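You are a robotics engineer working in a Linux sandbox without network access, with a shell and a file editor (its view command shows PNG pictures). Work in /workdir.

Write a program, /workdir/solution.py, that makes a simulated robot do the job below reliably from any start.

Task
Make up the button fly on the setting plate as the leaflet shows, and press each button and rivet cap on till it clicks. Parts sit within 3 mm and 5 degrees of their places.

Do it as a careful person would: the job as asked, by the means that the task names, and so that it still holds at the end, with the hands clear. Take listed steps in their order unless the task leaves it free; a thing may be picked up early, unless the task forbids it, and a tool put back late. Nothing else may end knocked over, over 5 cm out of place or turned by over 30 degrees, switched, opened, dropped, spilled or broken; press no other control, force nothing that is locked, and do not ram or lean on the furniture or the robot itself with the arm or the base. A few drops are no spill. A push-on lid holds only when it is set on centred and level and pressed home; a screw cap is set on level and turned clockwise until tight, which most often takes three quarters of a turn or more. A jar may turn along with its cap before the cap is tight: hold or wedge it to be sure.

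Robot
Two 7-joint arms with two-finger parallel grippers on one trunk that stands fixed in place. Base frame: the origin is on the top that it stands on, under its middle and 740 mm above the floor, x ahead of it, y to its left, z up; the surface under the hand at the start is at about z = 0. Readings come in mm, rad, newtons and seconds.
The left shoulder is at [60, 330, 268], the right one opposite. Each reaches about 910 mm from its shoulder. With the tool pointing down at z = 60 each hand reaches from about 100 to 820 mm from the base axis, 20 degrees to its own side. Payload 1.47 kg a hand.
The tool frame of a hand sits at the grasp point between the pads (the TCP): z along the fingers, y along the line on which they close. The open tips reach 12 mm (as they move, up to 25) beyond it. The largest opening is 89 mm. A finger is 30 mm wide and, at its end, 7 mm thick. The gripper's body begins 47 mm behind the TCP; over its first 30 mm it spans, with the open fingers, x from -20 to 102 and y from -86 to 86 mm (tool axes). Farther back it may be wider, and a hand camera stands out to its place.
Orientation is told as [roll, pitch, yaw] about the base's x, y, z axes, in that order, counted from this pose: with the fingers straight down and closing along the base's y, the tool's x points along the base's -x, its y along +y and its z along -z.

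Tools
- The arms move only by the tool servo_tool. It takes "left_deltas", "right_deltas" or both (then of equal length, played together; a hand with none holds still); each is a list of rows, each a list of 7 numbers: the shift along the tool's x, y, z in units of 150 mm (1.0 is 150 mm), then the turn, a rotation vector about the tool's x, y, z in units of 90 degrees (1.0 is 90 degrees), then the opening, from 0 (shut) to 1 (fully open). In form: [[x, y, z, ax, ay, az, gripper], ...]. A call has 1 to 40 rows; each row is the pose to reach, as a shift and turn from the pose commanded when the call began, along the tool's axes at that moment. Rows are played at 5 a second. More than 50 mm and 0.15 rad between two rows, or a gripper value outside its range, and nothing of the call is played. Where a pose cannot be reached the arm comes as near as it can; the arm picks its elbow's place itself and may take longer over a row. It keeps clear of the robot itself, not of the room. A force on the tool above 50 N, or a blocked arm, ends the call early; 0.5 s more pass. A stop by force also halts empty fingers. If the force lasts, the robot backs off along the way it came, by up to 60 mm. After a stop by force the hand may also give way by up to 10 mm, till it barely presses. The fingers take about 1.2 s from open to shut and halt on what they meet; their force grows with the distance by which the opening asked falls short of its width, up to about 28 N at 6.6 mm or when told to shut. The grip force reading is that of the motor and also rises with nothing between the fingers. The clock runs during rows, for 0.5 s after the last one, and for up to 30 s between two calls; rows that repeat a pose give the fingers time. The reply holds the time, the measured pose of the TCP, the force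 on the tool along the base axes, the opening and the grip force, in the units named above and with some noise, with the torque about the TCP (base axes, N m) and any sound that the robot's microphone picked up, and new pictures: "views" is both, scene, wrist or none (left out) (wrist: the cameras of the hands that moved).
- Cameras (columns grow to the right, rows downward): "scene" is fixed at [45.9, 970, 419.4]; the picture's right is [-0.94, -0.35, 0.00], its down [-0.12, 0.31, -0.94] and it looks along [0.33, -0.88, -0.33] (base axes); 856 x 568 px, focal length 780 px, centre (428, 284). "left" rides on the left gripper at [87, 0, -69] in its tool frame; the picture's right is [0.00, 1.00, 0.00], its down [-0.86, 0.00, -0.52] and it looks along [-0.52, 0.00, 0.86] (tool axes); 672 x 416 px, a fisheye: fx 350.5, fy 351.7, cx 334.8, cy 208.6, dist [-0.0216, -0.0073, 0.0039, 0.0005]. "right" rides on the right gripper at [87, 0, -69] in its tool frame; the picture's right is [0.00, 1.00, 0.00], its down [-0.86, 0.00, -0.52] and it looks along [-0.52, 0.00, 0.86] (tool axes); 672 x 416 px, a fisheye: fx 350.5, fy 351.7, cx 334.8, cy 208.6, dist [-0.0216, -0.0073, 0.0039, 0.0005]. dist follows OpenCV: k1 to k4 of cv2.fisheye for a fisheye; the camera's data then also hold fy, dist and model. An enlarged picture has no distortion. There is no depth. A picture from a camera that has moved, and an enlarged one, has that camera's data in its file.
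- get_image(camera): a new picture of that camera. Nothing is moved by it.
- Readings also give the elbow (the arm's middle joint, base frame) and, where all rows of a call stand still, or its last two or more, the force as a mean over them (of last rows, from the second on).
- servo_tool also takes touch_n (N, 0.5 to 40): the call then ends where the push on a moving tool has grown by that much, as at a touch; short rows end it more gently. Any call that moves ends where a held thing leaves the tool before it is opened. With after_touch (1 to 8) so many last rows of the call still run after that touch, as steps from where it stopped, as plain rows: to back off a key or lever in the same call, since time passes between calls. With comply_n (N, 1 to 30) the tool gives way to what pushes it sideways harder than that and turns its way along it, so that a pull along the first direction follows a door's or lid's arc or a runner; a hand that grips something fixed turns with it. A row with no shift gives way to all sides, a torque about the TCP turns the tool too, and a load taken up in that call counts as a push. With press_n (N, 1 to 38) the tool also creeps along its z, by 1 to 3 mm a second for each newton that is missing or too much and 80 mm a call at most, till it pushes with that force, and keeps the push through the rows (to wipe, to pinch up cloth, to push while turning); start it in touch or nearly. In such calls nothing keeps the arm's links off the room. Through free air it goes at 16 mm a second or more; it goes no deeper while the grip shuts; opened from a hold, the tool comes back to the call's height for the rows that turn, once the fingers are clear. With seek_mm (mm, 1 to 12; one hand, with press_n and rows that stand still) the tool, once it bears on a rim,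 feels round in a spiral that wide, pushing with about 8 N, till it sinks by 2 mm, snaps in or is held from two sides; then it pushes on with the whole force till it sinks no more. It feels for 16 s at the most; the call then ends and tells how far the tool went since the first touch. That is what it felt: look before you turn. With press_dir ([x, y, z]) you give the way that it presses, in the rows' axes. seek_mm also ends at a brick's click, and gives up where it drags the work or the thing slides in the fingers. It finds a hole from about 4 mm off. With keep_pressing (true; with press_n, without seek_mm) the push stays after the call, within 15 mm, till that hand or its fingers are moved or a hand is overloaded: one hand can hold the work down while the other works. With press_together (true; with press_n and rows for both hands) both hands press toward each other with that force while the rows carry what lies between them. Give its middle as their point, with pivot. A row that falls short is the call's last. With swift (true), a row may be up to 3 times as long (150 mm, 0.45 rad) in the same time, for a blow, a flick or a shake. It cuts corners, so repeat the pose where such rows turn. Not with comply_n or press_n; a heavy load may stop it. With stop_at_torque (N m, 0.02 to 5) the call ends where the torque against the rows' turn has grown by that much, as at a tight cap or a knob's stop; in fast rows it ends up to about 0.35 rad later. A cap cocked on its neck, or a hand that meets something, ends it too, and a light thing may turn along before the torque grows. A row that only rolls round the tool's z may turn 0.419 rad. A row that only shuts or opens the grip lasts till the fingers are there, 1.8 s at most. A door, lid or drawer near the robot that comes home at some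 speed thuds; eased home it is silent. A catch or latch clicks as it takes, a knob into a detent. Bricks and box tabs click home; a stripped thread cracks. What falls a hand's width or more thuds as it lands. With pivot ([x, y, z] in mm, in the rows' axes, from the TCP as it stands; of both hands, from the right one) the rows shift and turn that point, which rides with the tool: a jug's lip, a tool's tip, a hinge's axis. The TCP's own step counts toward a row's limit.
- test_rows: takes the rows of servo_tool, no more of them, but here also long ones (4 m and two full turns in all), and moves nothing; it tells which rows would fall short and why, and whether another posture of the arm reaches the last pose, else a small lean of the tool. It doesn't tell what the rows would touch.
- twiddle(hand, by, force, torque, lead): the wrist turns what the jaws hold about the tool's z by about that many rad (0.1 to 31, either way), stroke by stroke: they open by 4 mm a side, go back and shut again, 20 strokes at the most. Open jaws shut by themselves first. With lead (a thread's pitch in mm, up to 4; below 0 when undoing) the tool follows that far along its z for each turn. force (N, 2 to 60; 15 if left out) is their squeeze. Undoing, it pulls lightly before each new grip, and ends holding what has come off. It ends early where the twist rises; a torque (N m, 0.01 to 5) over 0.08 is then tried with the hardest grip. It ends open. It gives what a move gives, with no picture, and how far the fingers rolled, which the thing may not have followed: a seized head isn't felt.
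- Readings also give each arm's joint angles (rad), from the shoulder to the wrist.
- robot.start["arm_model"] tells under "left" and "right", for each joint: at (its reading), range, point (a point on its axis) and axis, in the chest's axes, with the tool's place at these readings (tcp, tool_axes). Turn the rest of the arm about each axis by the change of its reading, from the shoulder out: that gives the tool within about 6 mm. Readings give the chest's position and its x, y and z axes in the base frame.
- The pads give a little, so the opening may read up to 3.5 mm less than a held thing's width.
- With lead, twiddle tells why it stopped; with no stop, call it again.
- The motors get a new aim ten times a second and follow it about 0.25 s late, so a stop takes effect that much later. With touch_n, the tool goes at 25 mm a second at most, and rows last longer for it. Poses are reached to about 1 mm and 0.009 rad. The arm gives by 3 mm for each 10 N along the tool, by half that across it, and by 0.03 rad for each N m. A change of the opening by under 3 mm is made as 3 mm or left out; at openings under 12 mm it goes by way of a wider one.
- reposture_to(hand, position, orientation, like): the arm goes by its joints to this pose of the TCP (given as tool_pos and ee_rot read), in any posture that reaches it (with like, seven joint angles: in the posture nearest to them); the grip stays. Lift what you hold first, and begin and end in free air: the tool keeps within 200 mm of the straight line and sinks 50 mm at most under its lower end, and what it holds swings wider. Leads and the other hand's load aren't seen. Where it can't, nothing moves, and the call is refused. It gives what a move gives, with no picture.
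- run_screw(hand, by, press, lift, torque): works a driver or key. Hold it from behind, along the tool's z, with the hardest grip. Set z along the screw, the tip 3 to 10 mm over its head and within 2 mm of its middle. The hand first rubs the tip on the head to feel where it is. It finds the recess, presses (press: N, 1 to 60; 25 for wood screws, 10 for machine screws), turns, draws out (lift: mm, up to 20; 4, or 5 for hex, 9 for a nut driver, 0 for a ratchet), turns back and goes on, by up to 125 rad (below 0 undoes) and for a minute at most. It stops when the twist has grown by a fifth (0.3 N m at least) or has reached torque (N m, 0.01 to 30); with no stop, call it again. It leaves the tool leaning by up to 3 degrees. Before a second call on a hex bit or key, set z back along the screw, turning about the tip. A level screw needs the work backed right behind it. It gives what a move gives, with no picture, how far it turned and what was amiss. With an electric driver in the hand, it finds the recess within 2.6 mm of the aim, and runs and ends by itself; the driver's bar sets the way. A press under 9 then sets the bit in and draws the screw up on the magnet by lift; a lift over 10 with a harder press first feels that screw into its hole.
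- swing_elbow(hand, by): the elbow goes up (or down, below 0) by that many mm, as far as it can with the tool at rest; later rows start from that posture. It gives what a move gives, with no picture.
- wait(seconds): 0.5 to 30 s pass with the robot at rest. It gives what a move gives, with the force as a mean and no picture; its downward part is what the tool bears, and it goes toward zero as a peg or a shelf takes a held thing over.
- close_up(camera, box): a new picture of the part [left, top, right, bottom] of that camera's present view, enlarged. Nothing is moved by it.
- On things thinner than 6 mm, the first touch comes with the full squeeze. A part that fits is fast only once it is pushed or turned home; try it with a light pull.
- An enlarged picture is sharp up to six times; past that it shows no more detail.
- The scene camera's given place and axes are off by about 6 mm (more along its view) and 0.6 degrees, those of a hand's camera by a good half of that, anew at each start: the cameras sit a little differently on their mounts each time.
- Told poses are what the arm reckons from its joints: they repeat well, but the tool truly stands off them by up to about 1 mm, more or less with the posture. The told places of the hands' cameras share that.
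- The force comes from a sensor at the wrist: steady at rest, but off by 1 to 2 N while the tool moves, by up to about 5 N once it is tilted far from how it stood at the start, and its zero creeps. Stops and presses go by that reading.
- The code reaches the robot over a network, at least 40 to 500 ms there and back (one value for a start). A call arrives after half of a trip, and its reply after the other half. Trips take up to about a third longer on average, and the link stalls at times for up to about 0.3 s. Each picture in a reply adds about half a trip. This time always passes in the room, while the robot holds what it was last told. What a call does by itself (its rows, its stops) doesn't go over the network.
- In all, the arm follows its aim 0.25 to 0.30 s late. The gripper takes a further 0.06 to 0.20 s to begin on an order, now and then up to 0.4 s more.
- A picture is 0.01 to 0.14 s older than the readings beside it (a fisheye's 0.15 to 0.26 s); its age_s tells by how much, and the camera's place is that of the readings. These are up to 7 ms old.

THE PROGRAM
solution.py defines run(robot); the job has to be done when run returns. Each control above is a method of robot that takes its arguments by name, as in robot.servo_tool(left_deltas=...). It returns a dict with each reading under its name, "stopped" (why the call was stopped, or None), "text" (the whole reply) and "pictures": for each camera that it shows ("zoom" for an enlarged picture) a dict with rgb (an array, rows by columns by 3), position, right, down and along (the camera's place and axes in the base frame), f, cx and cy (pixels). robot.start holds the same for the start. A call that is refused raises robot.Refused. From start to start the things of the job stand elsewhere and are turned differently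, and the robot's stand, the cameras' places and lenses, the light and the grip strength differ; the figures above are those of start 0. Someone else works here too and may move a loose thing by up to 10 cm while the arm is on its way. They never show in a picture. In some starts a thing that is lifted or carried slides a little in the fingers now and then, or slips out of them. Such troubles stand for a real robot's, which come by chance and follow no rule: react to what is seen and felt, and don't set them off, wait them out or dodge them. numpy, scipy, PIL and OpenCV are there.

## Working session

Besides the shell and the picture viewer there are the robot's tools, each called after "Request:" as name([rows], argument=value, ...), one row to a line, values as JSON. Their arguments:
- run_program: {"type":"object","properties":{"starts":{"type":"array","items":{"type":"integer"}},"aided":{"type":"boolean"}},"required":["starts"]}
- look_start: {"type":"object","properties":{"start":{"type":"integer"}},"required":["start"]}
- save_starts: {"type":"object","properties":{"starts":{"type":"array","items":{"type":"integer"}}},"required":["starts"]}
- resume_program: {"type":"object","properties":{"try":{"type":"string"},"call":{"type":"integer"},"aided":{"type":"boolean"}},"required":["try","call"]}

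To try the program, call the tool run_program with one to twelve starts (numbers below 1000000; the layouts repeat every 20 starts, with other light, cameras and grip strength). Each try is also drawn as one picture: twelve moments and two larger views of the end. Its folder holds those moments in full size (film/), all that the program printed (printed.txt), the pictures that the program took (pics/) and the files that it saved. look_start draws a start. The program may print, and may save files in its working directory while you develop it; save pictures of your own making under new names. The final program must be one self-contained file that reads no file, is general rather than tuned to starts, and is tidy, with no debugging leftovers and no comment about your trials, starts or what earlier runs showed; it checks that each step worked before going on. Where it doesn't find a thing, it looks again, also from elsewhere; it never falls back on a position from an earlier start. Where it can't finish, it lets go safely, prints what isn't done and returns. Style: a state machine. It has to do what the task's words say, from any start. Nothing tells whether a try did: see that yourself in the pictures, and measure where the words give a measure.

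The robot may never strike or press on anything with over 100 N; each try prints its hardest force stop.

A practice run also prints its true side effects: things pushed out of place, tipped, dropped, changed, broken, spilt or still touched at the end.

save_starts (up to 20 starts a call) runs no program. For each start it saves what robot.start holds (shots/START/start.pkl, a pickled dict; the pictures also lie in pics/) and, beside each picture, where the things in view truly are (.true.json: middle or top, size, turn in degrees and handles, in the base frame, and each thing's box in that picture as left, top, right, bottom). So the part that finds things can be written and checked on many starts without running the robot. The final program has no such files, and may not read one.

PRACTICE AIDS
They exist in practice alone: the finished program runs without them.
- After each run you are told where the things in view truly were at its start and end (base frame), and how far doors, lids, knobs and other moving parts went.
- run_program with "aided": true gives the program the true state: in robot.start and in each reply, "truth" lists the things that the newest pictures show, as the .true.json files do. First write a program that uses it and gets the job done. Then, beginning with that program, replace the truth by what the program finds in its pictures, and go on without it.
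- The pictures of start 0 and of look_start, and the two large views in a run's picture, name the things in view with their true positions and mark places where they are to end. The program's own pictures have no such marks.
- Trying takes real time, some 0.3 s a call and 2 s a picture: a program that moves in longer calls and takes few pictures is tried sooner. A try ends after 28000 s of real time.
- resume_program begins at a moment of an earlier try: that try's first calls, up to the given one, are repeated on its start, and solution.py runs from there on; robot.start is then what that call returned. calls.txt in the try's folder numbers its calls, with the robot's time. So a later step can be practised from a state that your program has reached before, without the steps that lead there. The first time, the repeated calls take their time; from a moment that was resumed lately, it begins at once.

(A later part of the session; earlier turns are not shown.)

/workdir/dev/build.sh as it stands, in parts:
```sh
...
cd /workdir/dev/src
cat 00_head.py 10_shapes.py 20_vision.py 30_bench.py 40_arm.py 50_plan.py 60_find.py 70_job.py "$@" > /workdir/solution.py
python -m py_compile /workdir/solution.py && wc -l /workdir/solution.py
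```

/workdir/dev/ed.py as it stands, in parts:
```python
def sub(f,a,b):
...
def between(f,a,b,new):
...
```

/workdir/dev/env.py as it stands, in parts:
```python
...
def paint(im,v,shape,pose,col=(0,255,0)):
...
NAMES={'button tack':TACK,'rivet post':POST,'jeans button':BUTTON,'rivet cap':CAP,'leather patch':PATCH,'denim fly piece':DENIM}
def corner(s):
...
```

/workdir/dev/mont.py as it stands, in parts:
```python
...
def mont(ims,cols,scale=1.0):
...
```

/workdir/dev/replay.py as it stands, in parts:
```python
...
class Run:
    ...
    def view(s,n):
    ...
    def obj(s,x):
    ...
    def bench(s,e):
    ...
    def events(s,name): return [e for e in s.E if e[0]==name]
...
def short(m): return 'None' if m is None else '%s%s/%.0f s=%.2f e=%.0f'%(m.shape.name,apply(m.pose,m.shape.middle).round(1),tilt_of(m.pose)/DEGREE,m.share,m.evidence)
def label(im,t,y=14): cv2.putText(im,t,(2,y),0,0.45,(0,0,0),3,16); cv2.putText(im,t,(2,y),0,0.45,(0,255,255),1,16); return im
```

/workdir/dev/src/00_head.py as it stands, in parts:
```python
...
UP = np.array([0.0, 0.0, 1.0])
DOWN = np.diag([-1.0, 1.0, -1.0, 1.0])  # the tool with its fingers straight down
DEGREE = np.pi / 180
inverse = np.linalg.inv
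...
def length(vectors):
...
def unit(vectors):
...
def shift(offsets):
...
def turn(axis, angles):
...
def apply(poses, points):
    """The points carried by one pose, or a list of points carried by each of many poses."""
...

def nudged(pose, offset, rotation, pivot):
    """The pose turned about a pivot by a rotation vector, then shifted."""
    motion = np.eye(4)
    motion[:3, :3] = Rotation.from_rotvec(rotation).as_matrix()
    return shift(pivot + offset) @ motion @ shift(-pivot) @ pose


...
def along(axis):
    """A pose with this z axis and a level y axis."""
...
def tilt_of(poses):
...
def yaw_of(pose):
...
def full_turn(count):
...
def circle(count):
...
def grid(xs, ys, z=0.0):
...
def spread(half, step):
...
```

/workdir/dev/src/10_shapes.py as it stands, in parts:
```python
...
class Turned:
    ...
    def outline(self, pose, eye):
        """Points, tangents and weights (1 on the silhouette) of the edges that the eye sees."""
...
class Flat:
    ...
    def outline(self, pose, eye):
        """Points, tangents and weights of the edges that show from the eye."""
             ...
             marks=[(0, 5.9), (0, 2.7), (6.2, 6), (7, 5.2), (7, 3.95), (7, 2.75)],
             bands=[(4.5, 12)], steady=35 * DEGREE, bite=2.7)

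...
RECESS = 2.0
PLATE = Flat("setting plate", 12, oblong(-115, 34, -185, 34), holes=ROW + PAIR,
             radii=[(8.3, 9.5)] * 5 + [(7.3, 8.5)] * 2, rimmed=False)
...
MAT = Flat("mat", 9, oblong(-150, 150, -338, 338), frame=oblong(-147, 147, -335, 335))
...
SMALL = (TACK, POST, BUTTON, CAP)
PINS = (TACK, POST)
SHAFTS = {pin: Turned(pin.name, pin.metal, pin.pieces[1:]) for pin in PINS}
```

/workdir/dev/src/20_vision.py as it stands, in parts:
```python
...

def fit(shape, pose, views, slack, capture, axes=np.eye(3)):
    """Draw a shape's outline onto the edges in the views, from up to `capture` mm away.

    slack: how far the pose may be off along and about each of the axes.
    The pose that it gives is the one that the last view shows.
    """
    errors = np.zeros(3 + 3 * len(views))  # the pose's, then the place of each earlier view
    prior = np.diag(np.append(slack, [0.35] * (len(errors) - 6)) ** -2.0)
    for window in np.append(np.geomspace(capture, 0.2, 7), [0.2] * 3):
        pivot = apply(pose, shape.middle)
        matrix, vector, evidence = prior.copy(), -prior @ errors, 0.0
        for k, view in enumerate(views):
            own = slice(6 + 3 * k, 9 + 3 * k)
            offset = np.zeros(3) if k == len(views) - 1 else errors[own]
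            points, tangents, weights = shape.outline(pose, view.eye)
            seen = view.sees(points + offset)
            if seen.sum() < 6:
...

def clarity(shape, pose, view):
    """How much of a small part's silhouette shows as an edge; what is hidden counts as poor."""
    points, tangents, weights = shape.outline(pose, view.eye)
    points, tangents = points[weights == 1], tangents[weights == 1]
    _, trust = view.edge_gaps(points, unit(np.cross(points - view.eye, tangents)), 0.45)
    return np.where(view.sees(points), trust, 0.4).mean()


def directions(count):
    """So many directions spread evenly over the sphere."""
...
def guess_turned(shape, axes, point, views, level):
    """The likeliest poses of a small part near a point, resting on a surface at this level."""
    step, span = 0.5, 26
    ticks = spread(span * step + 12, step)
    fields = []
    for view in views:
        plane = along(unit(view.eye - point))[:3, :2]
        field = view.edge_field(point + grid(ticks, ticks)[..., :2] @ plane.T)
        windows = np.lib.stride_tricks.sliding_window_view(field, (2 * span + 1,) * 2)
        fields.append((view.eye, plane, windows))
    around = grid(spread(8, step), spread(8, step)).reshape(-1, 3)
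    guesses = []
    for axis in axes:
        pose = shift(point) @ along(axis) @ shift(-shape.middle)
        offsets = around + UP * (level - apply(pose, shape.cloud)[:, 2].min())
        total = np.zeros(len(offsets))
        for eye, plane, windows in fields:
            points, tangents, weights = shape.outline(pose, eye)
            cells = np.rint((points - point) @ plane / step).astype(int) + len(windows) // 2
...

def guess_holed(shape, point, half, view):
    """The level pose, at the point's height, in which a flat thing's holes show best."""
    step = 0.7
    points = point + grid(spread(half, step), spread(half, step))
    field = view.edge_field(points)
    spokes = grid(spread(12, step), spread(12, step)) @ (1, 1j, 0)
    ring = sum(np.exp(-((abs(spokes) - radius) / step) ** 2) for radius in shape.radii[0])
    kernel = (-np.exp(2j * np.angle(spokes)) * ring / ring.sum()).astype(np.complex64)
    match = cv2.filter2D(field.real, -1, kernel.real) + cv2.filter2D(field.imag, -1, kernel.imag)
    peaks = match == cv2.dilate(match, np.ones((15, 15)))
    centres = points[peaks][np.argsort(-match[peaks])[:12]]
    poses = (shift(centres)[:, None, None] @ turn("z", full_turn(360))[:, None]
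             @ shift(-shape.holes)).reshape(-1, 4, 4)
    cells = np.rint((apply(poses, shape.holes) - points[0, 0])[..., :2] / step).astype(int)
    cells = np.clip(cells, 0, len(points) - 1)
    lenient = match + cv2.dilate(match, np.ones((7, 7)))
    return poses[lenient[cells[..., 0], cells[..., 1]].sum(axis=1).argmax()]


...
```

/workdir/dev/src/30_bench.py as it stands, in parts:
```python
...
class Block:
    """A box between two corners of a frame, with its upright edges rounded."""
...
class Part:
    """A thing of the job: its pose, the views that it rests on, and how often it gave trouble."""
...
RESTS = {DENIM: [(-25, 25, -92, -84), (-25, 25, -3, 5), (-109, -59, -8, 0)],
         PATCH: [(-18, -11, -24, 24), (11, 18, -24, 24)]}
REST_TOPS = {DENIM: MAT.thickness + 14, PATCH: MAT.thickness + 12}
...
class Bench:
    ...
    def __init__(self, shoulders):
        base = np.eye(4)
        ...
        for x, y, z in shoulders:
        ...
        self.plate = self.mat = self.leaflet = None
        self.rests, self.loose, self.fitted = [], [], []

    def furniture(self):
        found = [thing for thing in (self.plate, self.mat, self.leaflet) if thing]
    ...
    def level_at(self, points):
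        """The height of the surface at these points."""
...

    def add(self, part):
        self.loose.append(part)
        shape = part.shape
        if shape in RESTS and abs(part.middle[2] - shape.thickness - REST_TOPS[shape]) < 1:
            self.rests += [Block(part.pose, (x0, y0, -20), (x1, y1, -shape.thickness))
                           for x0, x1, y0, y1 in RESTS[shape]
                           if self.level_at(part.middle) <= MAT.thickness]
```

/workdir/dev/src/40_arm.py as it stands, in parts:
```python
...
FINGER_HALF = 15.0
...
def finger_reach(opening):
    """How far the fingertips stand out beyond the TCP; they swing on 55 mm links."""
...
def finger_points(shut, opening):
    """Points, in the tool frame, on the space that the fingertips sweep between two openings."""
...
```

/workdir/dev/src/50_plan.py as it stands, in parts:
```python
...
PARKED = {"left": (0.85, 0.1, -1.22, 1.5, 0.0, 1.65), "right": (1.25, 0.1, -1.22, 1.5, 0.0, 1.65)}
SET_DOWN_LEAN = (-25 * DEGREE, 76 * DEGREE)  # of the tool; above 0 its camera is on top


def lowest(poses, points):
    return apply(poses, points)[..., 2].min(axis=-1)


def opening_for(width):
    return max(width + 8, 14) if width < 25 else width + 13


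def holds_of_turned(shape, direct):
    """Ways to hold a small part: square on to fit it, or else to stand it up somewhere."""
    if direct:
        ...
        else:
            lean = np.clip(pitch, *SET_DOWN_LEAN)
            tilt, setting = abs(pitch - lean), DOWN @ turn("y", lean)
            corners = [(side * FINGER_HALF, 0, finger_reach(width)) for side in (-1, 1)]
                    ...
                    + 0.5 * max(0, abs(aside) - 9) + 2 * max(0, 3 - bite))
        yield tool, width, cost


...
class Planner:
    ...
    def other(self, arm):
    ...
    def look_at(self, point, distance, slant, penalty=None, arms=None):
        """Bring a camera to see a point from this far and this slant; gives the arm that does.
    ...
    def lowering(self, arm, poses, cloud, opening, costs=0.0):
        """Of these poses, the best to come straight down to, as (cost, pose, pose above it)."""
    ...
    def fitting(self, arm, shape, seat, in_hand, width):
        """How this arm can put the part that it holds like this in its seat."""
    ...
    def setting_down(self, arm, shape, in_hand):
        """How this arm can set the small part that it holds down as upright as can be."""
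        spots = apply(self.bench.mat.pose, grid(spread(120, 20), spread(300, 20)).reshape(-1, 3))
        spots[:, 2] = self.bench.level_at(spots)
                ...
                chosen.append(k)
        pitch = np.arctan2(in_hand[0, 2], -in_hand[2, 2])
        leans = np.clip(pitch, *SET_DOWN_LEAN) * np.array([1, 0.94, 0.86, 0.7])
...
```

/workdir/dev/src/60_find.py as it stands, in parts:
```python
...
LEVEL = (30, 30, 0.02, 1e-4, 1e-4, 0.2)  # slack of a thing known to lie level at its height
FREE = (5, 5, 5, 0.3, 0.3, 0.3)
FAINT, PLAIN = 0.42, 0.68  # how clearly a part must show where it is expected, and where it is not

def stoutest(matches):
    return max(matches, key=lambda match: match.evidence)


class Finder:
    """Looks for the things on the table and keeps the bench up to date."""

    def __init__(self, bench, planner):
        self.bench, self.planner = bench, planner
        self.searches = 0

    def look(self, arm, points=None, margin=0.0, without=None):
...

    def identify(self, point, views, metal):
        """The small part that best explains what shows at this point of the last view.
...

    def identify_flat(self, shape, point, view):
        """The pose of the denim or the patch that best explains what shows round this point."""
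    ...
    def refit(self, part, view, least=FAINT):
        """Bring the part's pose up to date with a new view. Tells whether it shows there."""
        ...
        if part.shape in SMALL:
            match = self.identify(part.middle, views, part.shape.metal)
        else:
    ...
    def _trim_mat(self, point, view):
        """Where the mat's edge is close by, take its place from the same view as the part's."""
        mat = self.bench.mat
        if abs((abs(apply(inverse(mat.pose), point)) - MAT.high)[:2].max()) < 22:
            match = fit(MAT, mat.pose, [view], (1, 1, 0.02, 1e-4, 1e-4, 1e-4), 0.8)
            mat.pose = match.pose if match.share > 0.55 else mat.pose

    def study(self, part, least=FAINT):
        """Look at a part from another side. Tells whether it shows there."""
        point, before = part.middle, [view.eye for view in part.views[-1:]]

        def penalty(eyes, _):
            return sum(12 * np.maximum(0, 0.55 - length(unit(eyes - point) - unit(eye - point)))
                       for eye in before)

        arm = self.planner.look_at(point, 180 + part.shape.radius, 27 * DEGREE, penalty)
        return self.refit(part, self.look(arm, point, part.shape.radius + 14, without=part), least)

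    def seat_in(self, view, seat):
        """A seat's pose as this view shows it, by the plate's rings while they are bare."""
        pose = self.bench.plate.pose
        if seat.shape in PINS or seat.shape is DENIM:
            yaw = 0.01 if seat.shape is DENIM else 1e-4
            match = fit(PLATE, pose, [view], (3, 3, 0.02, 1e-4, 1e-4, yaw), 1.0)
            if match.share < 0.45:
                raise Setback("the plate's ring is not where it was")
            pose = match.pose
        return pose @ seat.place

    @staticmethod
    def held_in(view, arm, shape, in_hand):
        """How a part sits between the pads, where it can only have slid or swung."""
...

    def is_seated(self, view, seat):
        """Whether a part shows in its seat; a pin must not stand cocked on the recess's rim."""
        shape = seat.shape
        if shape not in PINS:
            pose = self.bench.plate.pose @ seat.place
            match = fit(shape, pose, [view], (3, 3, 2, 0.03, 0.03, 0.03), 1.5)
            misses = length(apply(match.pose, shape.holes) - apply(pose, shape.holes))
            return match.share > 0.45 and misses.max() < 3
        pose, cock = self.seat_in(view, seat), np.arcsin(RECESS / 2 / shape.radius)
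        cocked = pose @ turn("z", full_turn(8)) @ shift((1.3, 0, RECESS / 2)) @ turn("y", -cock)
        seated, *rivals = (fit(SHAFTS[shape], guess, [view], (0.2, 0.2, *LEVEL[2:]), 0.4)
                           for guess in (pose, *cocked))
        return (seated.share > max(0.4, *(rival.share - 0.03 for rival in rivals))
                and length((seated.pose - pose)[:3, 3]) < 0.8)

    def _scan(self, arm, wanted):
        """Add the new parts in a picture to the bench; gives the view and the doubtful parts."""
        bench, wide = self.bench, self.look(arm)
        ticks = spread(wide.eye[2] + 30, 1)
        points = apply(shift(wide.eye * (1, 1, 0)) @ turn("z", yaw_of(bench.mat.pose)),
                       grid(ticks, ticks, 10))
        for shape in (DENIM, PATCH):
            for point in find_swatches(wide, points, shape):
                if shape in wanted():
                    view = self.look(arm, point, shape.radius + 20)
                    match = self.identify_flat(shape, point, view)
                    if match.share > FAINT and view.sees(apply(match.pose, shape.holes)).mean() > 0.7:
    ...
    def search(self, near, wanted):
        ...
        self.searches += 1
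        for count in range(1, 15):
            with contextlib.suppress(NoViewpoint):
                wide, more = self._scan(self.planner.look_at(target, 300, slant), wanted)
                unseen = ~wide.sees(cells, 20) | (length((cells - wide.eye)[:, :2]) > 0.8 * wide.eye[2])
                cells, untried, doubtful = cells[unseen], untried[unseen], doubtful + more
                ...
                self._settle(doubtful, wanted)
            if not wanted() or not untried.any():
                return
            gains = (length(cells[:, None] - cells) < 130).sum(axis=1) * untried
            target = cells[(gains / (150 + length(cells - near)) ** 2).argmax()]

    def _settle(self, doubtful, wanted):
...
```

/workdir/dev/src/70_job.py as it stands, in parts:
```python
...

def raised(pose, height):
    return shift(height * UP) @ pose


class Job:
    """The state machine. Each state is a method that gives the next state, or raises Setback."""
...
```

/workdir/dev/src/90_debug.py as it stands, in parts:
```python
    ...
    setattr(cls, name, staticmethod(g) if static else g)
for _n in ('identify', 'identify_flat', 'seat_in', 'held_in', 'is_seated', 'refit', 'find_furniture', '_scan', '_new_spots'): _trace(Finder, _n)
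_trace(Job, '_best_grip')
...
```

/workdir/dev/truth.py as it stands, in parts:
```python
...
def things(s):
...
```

```bash
cd /workdir/dev; cat > t_mat.py <<'E'
exec(open('/workdir/dev/replay.py').read())
out=[]
for d in ('007_start1','007_start2','007_start7'):
    R=Run(d); last=None; c=corner(R.start); true=c+(-6,-73,-12)
    for e in R.E:
        m=e[2]['mat']
        if m and (last is None or abs(m[2]-last).max()>.3): last=m[2]; print(d,e[0],m[2][:3,3]-true,round(yaw_of(m[2])/DEGREE,2),'plate',e[2]['plate'][2][:3,3]-c,round(yaw_of(e[2]['plate'][2])/DEGREE,2))
R=Run('007_start1'); b=R.bench(R.E[-1])
def tile(im,t,S=480):
    s=S/max(im.shape); im=cv2.resize(im,None,fx=s,fy=s,interpolation=cv2.INTER_AREA)
    c=np.zeros((S,S,3),np.uint8); c[:im.shape[0],:im.shape[1]]=im[:S,:S]; return label(c,t)
for e in R.events('refit'):
    n=e[1][1][1]
    if n in (95,98,100,103):
        b=R.bench(e); v=R.view(n); out.append(tile(paint(v.rgb[:,:,::-1].copy(),v,MAT,b.mat.pose),'v%d'%n))
R=Run('007_start7')
for e in R.events('identify'):
    m=R.obj(e[3])
    if length(apply(m.pose,m.shape.middle)[:2]-(147,-6))<12: print([x[1] for x in e[1][1]],short(m),m.pose[:3,2])
for e in R.events('identify'):
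    n=e[1][1][-1][1]
    if n in (232,233) :
        m=R.obj(e[3]); v=R.view(n); out.append(tile(paint(v.rgb[:,:,::-1].copy(),v,m.shape,m.pose),'v%d'%n))
cv2.imwrite('m1.png',mont(out,4))
print([t for t in things(7) if t['name']=='button tack' and abs(t['centre'][0]-147)<5])
E
python t_mat.py; cat >> replay.py <<'E'
def tile(im,t,S=480):
    s=S/max(im.shape); im=cv2.resize(im,None,fx=s,fy=s,interpolation=cv2.INTER_AREA)
    c=np.zeros((S,S,3),np.uint8); c[:im.shape[0],:im.shape[1]]=im[:S,:S]; return label(c,t)
E
```

```text
007_start1 find_furniture [-1.36  5.62  0.  ] -0.48 plate [-1.47 -1.08 -0.  ] -0.07
007_start1 find_furniture [-2.98  3.64  0.  ] -0.19 plate [-1.47 -1.08 -0.  ] -0.07
007_start1 identify [-1.4   3.63  0.  ] -0.19 plate [-1.47 -1.08 -0.  ] -0.07
007_start1 identify [-1.54  4.2   0.  ] -0.19 plate [-1.47 -1.08 -0.  ] -0.07
007_start1 _scan [-2.98  3.64  0.  ] -0.19 plate [-1.47 -1.08 -0.  ] -0.07
007_start1 _new_spots [-1.54  4.2   0.  ] -0.19 plate [-1.47 -1.08 -0.  ] -0.07
007_start1 identify [-1.91  3.73  0.  ] -0.19 plate [-1.47 -1.08 -0.  ] -0.07
007_start1 _scan [-1.54  4.2   0.  ] -0.19 plate [-1.47 -1.08 -0.  ] -0.07
007_start1 _new_spots [-1.91  3.73  0.  ] -0.19 plate [-1.47 -1.08 -0.  ] -0.07
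007_start1 identify [-1.    3.72  0.  ] -0.19 plate [-1.47 -1.08 -0.  ] -0.07
007_start1 _scan [-1.91  3.73  0.  ] -0.19 plate [-1.47 -1.08 -0.  ] -0.07
007_start1 identify [-1.    3.72  0.  ] -0.19 plate [-1.47 -1.08 -0.  ] -0.07
007_start1 _best_grip [0.66 3.72 0.  ] -0.19 plate [-1.47 -1.08 -0.  ] -0.07
007_start2 find_furniture [-0.65  0.22 -0.  ] 0.16 plate [-0.71 -1.03  0.  ] -0.03
007_start2 find_furniture [ 0.72  3.48 -0.  ] 0.31 plate [-0.71 -1.03  0.  ] -0.03
007_start2 identify [-1.1   2.52 -0.  ] 0.31 plate [-0.71 -1.03  0.  ] -0.03
007_start2 _scan [ 0.72  3.48 -0.  ] 0.31 plate [-0.71 -1.03  0.  ] -0.03
007_start2 _new_spots [-1.11  2.5  -0.  ] 0.31 plate [-0.71 -1.03  0.  ] -0.03
007_start2 identify [-0.73  2.5  -0.  ] 0.31 plate [-0.71 -1.03  0.  ] -0.03
007_start2 identify_flat [-0.72  1.15 -0.  ] 0.31 plate [-0.71 -1.03  0.  ] -0.03
007_start2 _best_grip [-0.72  0.82 -0.  ] 0.31 plate [-0.71 -1.03  0.  ] -0.03
007_start7 find_furniture [-0.3   2.74  0.  ] -0.26 plate [-1.   -1.08  0.  ] -0.13
007_start7 find_furniture [-2.74  3.24  0.  ] -0.11 plate [-1.   -1.08  0.  ] -0.13
007_start7 identify [-4.06  1.83  0.  ] -0.11 plate [-1.   -1.08  0.  ] -0.13
007_start7 _scan [-2.74  3.24  0.  ] -0.11 plate [-1.   -1.08  0.  ] -0.13
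007_start7 _new_spots [-4.06  1.83  0.  ] -0.11 plate [-1.   -1.08  0.  ] -0.13
007_start7 identify [-3.95  0.68  0.  ] -0.11 plate [-1.   -1.08  0.  ] -0.13
007_start7 identify [-2.76  0.23  0.  ] -0.1 plate [-1.   -1.08  0.  ] -0.13
007_start7 _scan [-4.06  1.83  0.  ] -0.11 plate [-1.   -1.08  0.  ] -0.13
007_start7 _new_spots [-2.76  0.23  0.  ] -0.1 plate [-1.   -1.08  0.  ] -0.13
007_start7 identify [-0.94  1.07  0.  ] -0.1 plate [-1.   -1.08  0.  ] -0.13
007_start7 _scan [-2.76  0.23  0.  ] -0.1 plate [-1.   -1.08  0.  ] -0.13
007_start7 identify [-0.93  0.93  0.  ] -0.1 plate [-1.   -1.08  0.  ] -0.13
007_start7 _new_spots [-0.46  0.54  0.  ] -0.1 plate [-1.   -1.08  0.  ] -0.13
007_start7 identify [1.   0.54 0.  ] -0.1 plate [-1.   -1.08  0.  ] -0.13
007_start7 _scan [-0.46  0.54  0.  ] -0.1 plate [-1.   -1.08  0.  ] -0.13
007_start7 identify_flat [1.   0.54 0.  ] -0.1 plate [-1.   -1.08  0.  ] -0.13
007_start7 _best_grip [1.38 0.38 0.  ] -0.1 plate [-1.   -1.08  0.  ] -0.13
007_start7 identify [-0.12  0.69  0.  ] -0.1 plate [-1.   -1.08  0.  ] -0.13
007_start7 _scan [1.38 0.38 0.  ] -0.1 plate [-1.   -1.08  0.  ] -0.13
007_start7 identify [-0.12  0.69  0.  ] -0.1 plate [-1.   -1.08  0.  ] -0.13
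007_start7 identify [-0.49  1.54  0.  ] -0.1 plate [-1.   -1.08  0.  ] -0.13
007_start7 identify [-0.31  3.09  0.  ] -0.1 plate [-1.   -1.08  0.  ] -0.13
007_start7 _scan [-0.49  1.54  0.  ] -0.1 plate [-1.   -1.08  0.  ] -0.13
007_start7 _new_spots [-0.31  3.09  0.  ] -0.1 plate [-1.   -1.08  0.  ] -0.13
007_start7 identify [-0.19  4.13  0.  ] -0.1 plate [-1.   -1.08  0.  ] -0.13
007_start7 identify [-0.37  2.27  0.  ] -0.1 plate [-1.   -1.08  0.  ] -0.13
007_start7 identify [-0.91  1.2   0.  ] -0.1 plate [-1.   -1.08  0.  ] -0.13
007_start7 identify [-1.69  1.    0.  ] -0.1 plate [-1.   -1.08  0.  ] -0.13
007_start7 identify [-0.92  0.59  0.  ] -0.1 plate [-1.   -1.08  0.  ] -0.13
007_start7 _scan [-0.37  2.27  0.  ] -0.1 plate [-1.   -1.08  0.  ] -0.13
007_start7 _new_spots [-1.69  0.96  0.  ] -0.1 plate [-1.   -1.08  0.  ] -0.13
007_start7 identify [-0.65  0.77  0.  ] -0.1 plate [-1.   -1.08  0.  ] -0.13
007_start7 identify [-0.63  1.08  0.  ] -0.1 plate [-1.   -1.08  0.  ] -0.13
007_start7 _scan [-0.65  0.59  0.  ] -0.1 plate [-1.   -1.08  0.  ] -0.13
007_start7 _new_spots [-0.63  1.08  0.  ] -0.1 plate [-1.   -1.08  0.  ] -0.13
007_start7 identify [1.23 0.61 0.  ] -0.1 plate [-1.   -1.08  0.  ] -0.13
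007_start7 identify [-0.35  0.85  0.  ] -0.1 plate [-1.   -1.08  0.  ] -0.13
007_start7 identify [0.75 0.77 0.  ] -0.1 plate [-1.   -1.08  0.  ] -0.13
007_start7 _scan [-0.35  0.62  0.  ] -0.1 plate [-1.   -1.08  0.  ] -0.13
007_start7 _new_spots [0.75 0.79 0.  ] -0.1 plate [-1.   -1.08  0.  ] -0.13
007_start7 identify [-0.21  1.12  0.  ] -0.1 plate [-1.   -1.08  0.  ] -0.13
007_start7 _scan [0.89 0.78 0.  ] -0.1 plate [-1.   -1.08  0.  ] -0.13
007_start7 _new_spots [-0.21  0.94  0.  ] -0.1 plate [-1.   -1.08  0.  ] -0.13
007_start7 identify [1.19 0.71 0.  ] -0.1 plate [-1.   -1.08  0.  ] -0.13
007_start7 _scan [-0.21  0.94  0.  ] -0.1 plate [-1.   -1.08  0.  ] -0.13
007_start7 _new_spots [1.2  0.66 0.  ] -0.1 plate [-1.   -1.08  0.  ] -0.13
007_start7 identify [2.06 0.99 0.  ] -0.1 plate [-1.   -1.08  0.  ] -0.13
007_start7 _scan [1.2  0.66 0.  ] -0.1 plate [-1.   -1.08  0.  ] -0.13
007_start7 identify [2.06 0.99 0.  ] -0.1 plate [-1.   -1.08  0.  ] -0.13
007_start7 identify [3.26 0.79 0.  ] -0.1 plate [-1.   -1.08  0.  ] -0.13
007_start7 _best_grip [3.94 0.27 0.  ] -0.1 plate [-1.   -1.08  0.  ] -0.13
[32] tack[151.8  -6.2  14. ]/139 s=0.33 e=-5 [-0.63 -0.19 -0.76]
[46] tack[146.9  -5.8   3.2]/118 s=0.76 e=25 [-0.88  0.01 -0.48]
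[46, 232] tack[146.6  -5.3   2.5]/118 s=0.75 e=23 [-0.88  0.01 -0.47]
[232, 233] tack[150.1  -5.    3.9]/132 s=0.44 e=-2 [-0.74  0.05 -0.67]
[235] tack[154.8   1.7   3.3]/114 s=0.43 e=-4 [-0.91 -0.01 -0.41]
[242] tack[146.9  -4.6   3.2]/117 s=0.77 e=29 [-0.89  0.03 -0.45]
[242, 243] tack[147.1  -5.2   2.9]/120 s=0.82 e=27 [-0.86  0.01 -0.5 ]
[242, 244] tack[147.   -5.1   2.7]/119 s=0.63 e=22 [-0.87  0.02 -0.49]
[{'name': 'button tack', 'centre': [147.0, -5.0, 3.0], 'size': [12.0, 12.0, 12.0], 'yaw': 22.0, 'tilt': 118, 'foot_top_z': [-6.0, 12.0], 'box': [135, -121, 154, -105]}]
```

View /workdir/dev/m1.png

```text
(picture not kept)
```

```bash
cd /workdir/dev; cat > t_x.py <<'E'
exec(open('/workdir/dev/env.py').read())
for s in range(20):
    c=corner(s)
    for t in things(s):
        if t['name'] in NAMES and NAMES[t['name']] in SMALL and t.get('tilt',0)>2:
            sh=NAMES[t['name']]; P=shift(t['centre'])@turn('y',t['tilt']*DEGREE)@shift(-sh.middle)
            r=np.array(t['centre'])-c
            near=sorted((round(length(np.array(u['centre'])-t['centre'])),u['name']) for u in things(s) if u is not t and u['name'] in NAMES and u['centre']!=t['centre'])[0]
            print(s,sh.name,t['centre'],t['tilt'],'lowest %.1f'%lowest(P,sh.cloud),'beyond mat x %.0f y %.0f'%(max(-156-r[0],r[0]-144),max(-411-r[1],r[1]-265)),near)
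E
python t_x.py; cat t_reid.py; cat t_ids.py; cat t_plan.py
```

```text
2 button [138.0, -56.0, 5.0] 180 lowest -0.3 beyond mat x 22 y -124 (72, 'button tack')
2 rivet cap [435.0, -183.0, 6.0] 90 lowest 0.0 beyond mat x -25 y 3 (56, 'jeans button')
4 rivet cap [206.0, 17.0, 6.0] 90 lowest 0.0 beyond mat x 4 y -247 (36, 'jeans button')
6 rivet post [474.0, 13.0, 3.0] 110 lowest 0.2 beyond mat x 14 y -193 (85, 'leather patch')
6 rivet cap [385.0, -183.0, 6.0] 90 lowest 0.0 beyond mat x -75 y 3 (67, 'jeans button')
7 tack [147.0, -5.0, 3.0] 118 lowest -0.2 beyond mat x 13 y -175 (49, 'button tack')
9 button [199.0, -79.0, 7.0] 51 lowest -0.0 beyond mat x 11 y -151 (52, 'button tack')
10 button [186.0, -106.0, 5.0] 180 lowest -0.3 beyond mat x 24 y -124 (51, 'button tack')
11 button [517.0, -130.0, 7.0] 53 lowest 0.0 beyond mat x 7 y -100 (40, 'rivet cap')
11 rivet cap [519.0, -170.0, 6.0] 90 lowest 0.0 beyond mat x 9 y -60 (40, 'jeans button')
13 tack [259.0, -194.0, 3.0] 118 lowest -0.2 beyond mat x -49 y 14 (119, 'jeans button')
14 button [383.0, -238.0, 6.0] 13 lowest -0.2 beyond mat x -77 y 8 (52, 'rivet cap')
14 button [153.0, -42.0, 7.0] 53 lowest 0.0 beyond mat x 7 y -188 (45, 'button tack')
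15 tack [278.0, -238.0, 8.0] 38 lowest -0.4 beyond mat x -68 y 8 (37, 'jeans button')
15 button [315.0, -238.0, 6.0] 13 lowest -0.2 beyond mat x -105 y 8 (37, 'button tack')
16 rivet cap [398.0, -234.0, 6.0] 90 lowest 0.0 beyond mat x -112 y 4 (57, 'jeans button')
18 rivet cap [514.0, -115.0, 6.0] 90 lowest 0.0 beyond mat x 4 y -115 (51, 'rivet cap')
19 button [396.0, -191.0, 7.0] 53 lowest 0.0 beyond mat x -64 y 11 (69, 'jeans button')
exec(open('/workdir/dev/replay.py').read())
_fit=fit; log=[]
def fit(*a,**k):
    m=_fit(*a,**k); log.append(m); return m
T=[];Fa=[]
for d in sys.argv[1:]:
    r=Run(d)
    for e in r.events('identify'):
        pt,vs,metal=r.obj(e[1])[:3]; F=Finder(r.bench(e),None); log.clear(); F.identify(pt,vs,metal); m=max(log,key=F._merit)
        t,dist=r.truth(apply(m.pose,m.shape.middle))
        (T if dist<4 and NAMES[t['name']] is m.shape else Fa).append((round(float(clarity(m.shape,m.pose,vs[-1])),2),round(float(m.share),2),m.shape.name[-4:],vs[-1].n))
print(sorted(T)); print(sorted(Fa)[::-1][:15])
exec(open('/workdir/dev/replay.py').read())
out=[]
for d in sys.argv[1:]:
    r=Run(d)
    for e in r.events('identify'):
        pt,vs,metal=r.obj(e[1])[:3]; m=r.obj(e[3]); v=vs[-1]; t,dist=r.truth(pt)
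        if m is None and dist>12: continue
        im=v.rgb[:,:,::-1].copy()
        if m: paint(im,v,m.shape,m.pose); pt=apply(m.pose,m.shape.middle)
        n=int(44/v.grain(pt)); im=cv2.resize(cv2.getRectSubPix(im,(n,n),tuple(v.pixels(pt))),(190,190),interpolation=cv2.INTER_AREA)
        out.append(label(label(im,'v%d %s'%(v.n,'%.2f %.0f'%(m.share,m.evidence) if m else 'None')),t['name'] if dist<12 else '-',184))
cv2.imwrite('/workdir/dev/m1.png',mont(out[:63],9))
exec(open('/workdir/dev/env.py').read())
class Fake:
    class Refused(Exception): pass
    def __init__(s,n): s.start=pickle.load(open(f'/workdir/shots/{n}/start.pkl','rb'))
def swing(arm,goal,joints):
    arm.parked=False; arm.pose=arm.aim=goal; arm.joints=joints; arm.n=getattr(arm,'n',0)+1
Arm.swing=swing; Arm.rest=lambda s:None
def world(n):
    job=Job(Fake(n)); b=job.bench; c=corner(n)
    b.plate=Part(PLATE,shift(c)); b.mat=Part(MAT,shift(c+(-6,-73,-12))); b.leaflet=Part(LEAFLET,shift(c+(168,-85,-19))@turn('y',-LEAFLET_SLOPE))
    for t in things(n):
        sh=NAMES.get(t['name'])
        if sh is DENIM: b.add(Part(sh,shift(c+(78.5,219,6))))
        elif sh is PATCH: b.add(Part(sh,shift(c+(94,-271.4,3))@turn('z',np.pi/2)))
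        elif sh:
            p=shift(t['centre'])@turn('z',t['yaw']*DEGREE)@turn('y',t['tilt']*DEGREE)@shift(-sh.middle)
            low=lowest(p,sh.cloud); b.add(Part(sh,raised(p,(9 if low>5 else 0)-low)))
    for a in job.arms: a.width=a.opening=0
    return job
if __name__=='__main__':
  for n in map(int,sys.argv[1:]):
    job=world(n); P=job.planner; b=job.bench; t0=time.time()
    print('start',n,[a.pose[:3,3].round().tolist() for a in job.arms])
    pt=np.array([320.,80,0])
    a=P.look_at(pt,490,10*DEGREE,arms=job.arms[:1],penalty=lambda eyes,_:(pt[0]-eyes[:,0])/10)
    print('  overview eye',(a.pose@a.mount)[:3,3],[x.n for x in job.arms])
    line=[]
    for seat in job.seats:
        job.seat=seat; t=time.time(); parts=[p for p in b.loose if p.shape is seat.shape]
        if not parts: line.append('none'); continue
        for rep in range(3):
            g=job._best_grip(parts)
            if not g: line.append('NOGRIP %s %s'%(seat.shape.name,[p.middle.round().tolist() for p in parts])); break
            try:
                n0=sum(x.n for x in job.arms); a=g.arm
                P.travel(a,g.hover); a.width=g.width; ih=inverse(g.pose)@g.part.pose; a.load=apply(ih,seat.shape.cloud); b.loose.remove(g.part)
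                if g.direct: c,pose,hover=P.fitting(a,seat.shape,b.plate.pose@seat.place,ih,g.width)
                else: c,pose,hover=P.setting_down(a,seat.shape,ih)
                P.travel(a,hover); a.load=np.zeros((0,3))
            except Setback as e: line.append('SETBACK %s %s'%(e,g.part.middle)); a.load=np.zeros((0,3)); break
            line.append('%s%s%s %.0f/%.0f/%d'%(seat.shape.name[-3:],a.side[0].upper(),'' if g.direct else '*%d>%d'%(tilt_of(g.part.pose)/DEGREE,tilt_of(pose@ih)/DEGREE),g.cost,c,sum(x.n for x in job.arms)-n0))
            if g.direct: g.part.pose=b.plate.pose@seat.place; b.fitted.append(g.part); break
            end=pose@ih; m=apply(end,seat.shape.middle)*(1,1,0); m[2]=b.level_at(m)
            if tilt_of(end)<seat.shape.steady: g.part.pose=shift(m)
            else:
                q=shift(m)@turn('y',{TACK:118,POST:110,BUTTON:53,CAP:90}[seat.shape]*DEGREE); g.part.pose=raised(q,m[2]-lowest(q,seat.shape.cloud))
            b.loose.append(g.part); parts=[g.part]
    print('  ',', '.join(line),' %.0fs'%(time.time()-t0))
```

```bash
cd /workdir/dev; cp -r src src_007; cat > e1.py <<'E'
from ed import *
# ---- vision
sub('20_vision.py','''def fit(shape, pose, views, slack, capture, axes=np.eye(3)):
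    """Draw a shape's outline onto the edges in the views, from up to `capture` mm away.

    slack: how far the pose may be off along and about each of the axes.
    The pose that it gives is the one that the last view shows.
    """
    errors = np.zeros(3 + 3 * len(views))  # the pose's, then the place of each earlier view
    prior = np.diag(np.append(slack, [0.35] * (len(errors) - 6)) ** -2.0)
''','''def fit(shape, pose, views, slack, capture, axes=np.eye(3), slips=()):
    """Draw a shape's outline onto the edges in the views, from up to `capture` mm away.

    slack: how far the pose may be off along and about each of the axes;
    slips: how each earlier view shows it shifted against the last one, which gives the pose.
    """
    errors = np.append(np.zeros(6), slips)
    prior = np.diag(np.append(slack, np.ones(len(errors) - 6)) ** -2.0)
''')
sub('20_vision.py','''def clarity(shape''','''def stoutest(matches):
    return max(matches, key=lambda match: match.evidence)


def fit_among(shape, poses, view, slack, capture, axes=np.eye(3)):
    """The best of the fits that begin at these poses."""
    return stoutest(fit(shape, pose, [view], slack, capture, axes) for pose in poses)


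def clarity(shape''')
sub('20_vision.py','''    """The likeliest poses of a small part near a point, resting on a surface at this level."""''',
'''    """The likeliest poses of a small part near a point, resting on a surface at this level,
    each with the slips of the earlier views."""''')
between('20_vision.py','    around = grid(spread(8, step), spread(8, step)).reshape(-1, 3)','def guess_holed','''    around, guesses = grid(spread(8, step), spread(8, step)), []
    leeway = (length(grid(spread(2, step), spread(2, step))) < 2.1).astype(np.uint8)
    for axis in axes:
        pose = shift(point) @ along(axis) @ shift(-shape.middle)
        offsets, scores = around + UP * (level - lowest(pose, shape.cloud)), []
        for eye, plane, windows in fields:
            points, tangents, weights = shape.outline(pose, eye)
            cells = np.rint((points - point) @ plane / step).astype(int) + len(windows) // 2
            kernel = (unit(tangents @ plane) @ (1, -1j)) ** 2 * weights / np.sqrt(weights.sum())
            match = np.tensordot(kernel.astype(np.complex64), windows[tuple(cells.T)], 1).real
            places = np.clip(np.rint(offsets @ plane / step).astype(int), -span, span) + span
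            scores.append(match[places[..., 0], places[..., 1]])
        total = scores.pop() + sum(cv2.dilate(score, leeway) for score in scores)
        best = offsets[total == total.max()][0]
        near = length(offsets - best) < 2.1
        slips = [offsets[near][score[near].argmax()] - best for score in scores]
        guesses.append((total.max(), shift(best) @ pose, slips))
    unlike = []
    for _, pose, slips in sorted(guesses, key=lambda guess: -guess[0]):
        if all(pose[:3, 2] @ other[:3, 2] < 0.93 for other, _ in unlike):
            unlike.append((pose, slips))
    return unlike[:5]


''')
sub('50_plan.py','''def lowest(poses, points):
    return apply(poses, points)[..., 2].min(axis=-1)


''','')
sub('00_head.py','''def nudged(''','''def lowest(poses, points):
    return apply(poses, points)[..., 2].min(axis=-1)


def raised(pose, height):
    return shift(height * UP) @ pose


def nudged(''')
sub('70_job.py','''def raised(pose, height):
    return shift(height * UP) @ pose


''','')
sub('10_shapes.py','bands=[(4.5, 12)]','bands=[(4.5, 12), (2, 12)]')
# ---- bench
between('30_bench.py','    def add(self, part):',None,'''    def add(self, part):
        self.loose.append(part)
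        shape = part.shape
        if shape in RESTS and shape not in self.homes:
            self.homes[shape] = part.pose
            if abs(part.middle[2] - shape.thickness - REST_TOPS[shape]) < 1:
                self.rests += [Block(part.pose, (x0, y0, -20), (x1, y1, -shape.thickness))
                               for x0, x1, y0, y1 in RESTS[shape]]


''')
sub('30_bench.py','''        self.rests, self.loose, self.fitted = [], [], []
''','''        self.rests, self.loose, self.fitted = [], [], []
        self.homes = {}  # where the denim and the patch were first found
''')
# ---- plan
sub('50_plan.py','''SET_DOWN_LEAN = (-25 * DEGREE, 76 * DEGREE)  # of the tool; above 0 its camera is on top''',
'''SET_DOWNS = DOWN @ turn("y", np.radians(np.arange(-25, 76, 5)))  # above 0 the camera is on top''')
sub('50_plan.py','''def holds_of_turned(shape, direct):''','''def release_costs(shape, in_hand, width):
    """For each of the SET_DOWNS: how far a small part held like this is from standing."""
    tips = [(side * FINGER_HALF, 0, finger_reach(width)) for side in (-1, 1)]
    tilts = tilt_of(SET_DOWNS @ in_hand)
    falls = np.maximum(0, lowest(SET_DOWNS @ in_hand, shape.cloud) - lowest(SET_DOWNS, tips))
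    return 12 * (tilts > shape.steady) + 12 * tilts + 0.6 * falls + 4 * np.maximum(0, falls - 5)


def holds_of_turned(shape, direct):''')
between('50_plan.py','            lean = np.clip(pitch, *SET_DOWN_LEAN)\n','        yield tool, width, cost\n','''            cost = (15 + release_costs(shape, inverse(tool), width).min() + abs(pitch)
                    + 0.5 * max(0, abs(aside) - 9) + 2 * max(0, 3 - bite))
''')
between('50_plan.py','        pitch = np.arctan2(in_hand[0, 2], -in_hand[2, 2])',None,'''        releases = release_costs(shape, in_hand, arm.width)
        spot, yaw, lean = (a.ravel() for a in
                           np.meshgrid(chosen[:8], full_turn(24), np.argsort(releases)[:5]))
        poses = turn("z", yaw) @ SET_DOWNS[lean] @ shift(-apply(in_hand, shape.middle))
        cloud = apply(in_hand, shape.cloud)
        low = lowest(poses, np.vstack([cloud, finger_points(arm.width, arm.width)]))
        poses = shift(spots[spot] - np.outer(low, UP)) @ poses
        return self.lowering(arm, poses, cloud, arm.width + 12, costs[spot] + releases[lean])


''')
sub('50_plan.py','''        """How this arm can set the small part that it holds down as upright as can be."""
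''','''        """How this arm can put down what it holds: a small part as upright as can be."""
        if shape not in SMALL:
            return self.fitting(arm, shape, self.bench.homes[shape], in_hand, arm.width)
''')
# ---- find
sub('60_find.py','''

def stoutest(matches):
    return max(matches, key=lambda match: match.evidence)
''','')
sub('60_find.py','''FREE = (5''','''SLIDING = (3, 3, 0.02, 1e-4, 1e-4, 1e-4)
FREE = (5''')
between('60_find.py','    def identify(self, point, views, metal):','    def identify_flat','''    def identify(self, point, views, metal, axis=UP):
        """The small part that best explains what shows at this point of the last view, where one
        with this axis is expected. The match's share is how clearly it shows."""
        self._trim_mat(point, views[-1])
        sight = (views[-1].eye - point) / (views[-1].eye - point)[2]
        levels = np.unique(self.bench.level_at(point + grid(spread(24, 8), spread(24, 8))))
        places = [(point + sight * (level + 5 - point[2]), level) for level in levels]
        places = [(place, level) for place, level in places
                  if level in self.bench.level_at(place + 6 * circle(8))] or places
        best = max((fit(shape, pose, views, (3, 3, 0.5, 0.2, 0.2, 0.2), 0.6, slips=slips)
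                    for shape in SMALL if shape.metal == metal for place, level in places
                    for axes in ([UP, axis], directions(250))
                    for pose, slips in guess_turned(shape, axes, place, views, level)),
                   key=self._merit)
        best = self._rested(best, views[-1])
        best.share = clarity(best.shape, best.pose, views[-1])
        rings = apply(self.bench.plate.pose, PLATE.holes)
        if best.shape in PINS and length(rings - best.pose[:3, 3]).min() < 10:
            best.share = clarity(SHAFTS[best.shape], best.pose, views[-1])  # a recess mimics a head
        return best

    def _rested(self, match, view):
        """Slide a part along the line of sight till it rests on the surface under it."""
        shape, pose, tilt = match.shape, match.pose, tilt_of(match.pose)
        cloud, middle = apply(pose, shape.cloud), apply(pose, shape.middle)
        foot = cloud[cloud[:, 2].argmin()]
        if min(tilt, np.pi - tilt) < 5 * DEGREE:
            foot, pose = middle, shift(middle) @ along(UP * np.sign(1 - tilt)) @ shift(-shape.middle)
        rises = self.bench.level_at(foot + 2 * circle(4)) - lowest(pose, shape.cloud)
        rise, sight = rises[abs(rises).argmin()], view.eye - middle
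        if abs(rise) > 3:
            return match
        return fit(shape, shift(sight * rise / sight[2]) @ pose, [view], SLIDING, 0.4)

''')
sub('60_find.py','self.identify(part.middle, views, part.shape.metal)','self.identify(part.middle, views, part.shape.metal, part.pose[:3, 2])')
between('60_find.py','        mat = self.bench.mat\n','    @staticmethod\n    def held_in','''        mat = self.bench.mat
        beyond = (abs(apply(inverse(mat.pose), point)) - MAT.high)[:2]
        for k in np.flatnonzero((abs(beyond) < 28) & (beyond.max() < 28)):
            poses = mat.pose @ shift(np.outer(spread(6, 1.5), np.eye(3)[k]))
            match = fit_among(MAT, poses, view, 1e-4 + np.eye(6)[k], 0.7, mat.pose[:3, :3])
            mat.pose = match.pose if match.share > 0.65 else mat.pose

    def look_anew(self, part, views):
        """A view of a part from a side other than in these views."""
        point, radius = part.middle, part.shape.radius

        def penalty(eyes, _):
            return sum(12 * np.maximum(0, 0.55 - length(unit(eyes - point) - unit(view.eye - point)))
                       for view in views)

        arm = self.planner.look_at(point, 180 + radius, 27 * DEGREE, penalty)
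        return self.look(arm, point, radius + 14, without=part)

    def study(self, part, least=FAINT):
        """Look at a part from another side. Tells whether it shows there."""
        return self.refit(part, self.look_anew(part, part.views[-1:]), least)

    def recess_in(self, view, seat):
        """A pin's seat as this view shows it by the plate's rings, or None if they don't show."""
        offsets = np.vstack([np.zeros(3), 1.2 * circle(6), 2.3 * circle(12)])
        match = fit_among(PLATE, shift(offsets) @ self.bench.plate.pose, view, SLIDING, 0.5)
        return match.pose @ seat.place if match.share > 0.5 else None

''')
between('60_find.py','    def is_seated(self, view, seat):','    def _scan','''    def is_seated(self, view, seat):
        """Whether a part shows in its seat, or None if the seat is covered up.
        A pin must not stand cocked on the recess's rim."""
        shape = seat.shape
        if shape not in PINS:
            pose = self.bench.plate.pose @ seat.place
            match = fit(shape, pose, [view], (3, 3, 2, 0.03, 0.03, 0.03), 1.5)
            misses = length(apply(match.pose, shape.holes) - apply(pose, shape.holes))
            return bool(match.share > 0.45 and misses.max() < 3)
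        pose, cock = self.recess_in(view, seat), np.arcsin(RECESS / 2 / shape.radius)
        if pose is None:
            return None
        cocked = pose @ turn("z", full_turn(8)) @ shift((1.3, 0, RECESS / 2)) @ turn("y", -cock)
        seated, *rivals = (fit(SHAFTS[shape], guess, [view], (0.2, 0.2, *SLIDING[2:]), 0.4)
                           for guess in (pose, *cocked))
        return bool(seated.share > max(0.4, *(rival.share - 0.03 for rival in rivals))
                    and length((seated.pose - pose)[:3, 3]) < 0.8)

    def inspect(self, arm, seats, part=None):
        """Whether each seat is filled, as this arm sees it or else at a second look."""
        places = [Part(seat.shape, self.bench.plate.pose @ seat.place) for seat in seats]
        views = [self.look(arm, apply(place.pose, place.shape.cloud), 10, part) for place in places]
        return [self.is_seated(view, seat) or self.is_seated(self.look_anew(part or place, [view]), seat)
                for seat, place, view in zip(seats, places, views)]

''')
sub('60_find.py','''        for count in range(1, 15):
            with''','''        for count in range(1, 15):
            if not wanted() or not untried.any():
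                return
            with''')
sub('60_find.py','''            if not wanted() or not untried.any():
                return
            gains = (length(cells[:, None] - cells) < 130).sum(axis=1) * untried
            target = cells[(gains / (150 + length(cells - near)) ** 2).argmax()]
''','''            if untried.any():
                gains = (length(cells[:, None] - cells) < 130).sum(axis=1) * untried
                target = cells[(gains / (150 + length(cells - near)) ** 2).argmax()]
''')
sub('90_debug.py',"'seat_in'","'recess_in'")
E
python e1.py; tail -c 200 src/50_plan.py | od -c | tail -3
```

```text
0000260   o   t   ]       +       r   e   l   e   a   s   e   s   [   l
0000300   e   a   n   ]   )  \n  \n  \n
0000310
```

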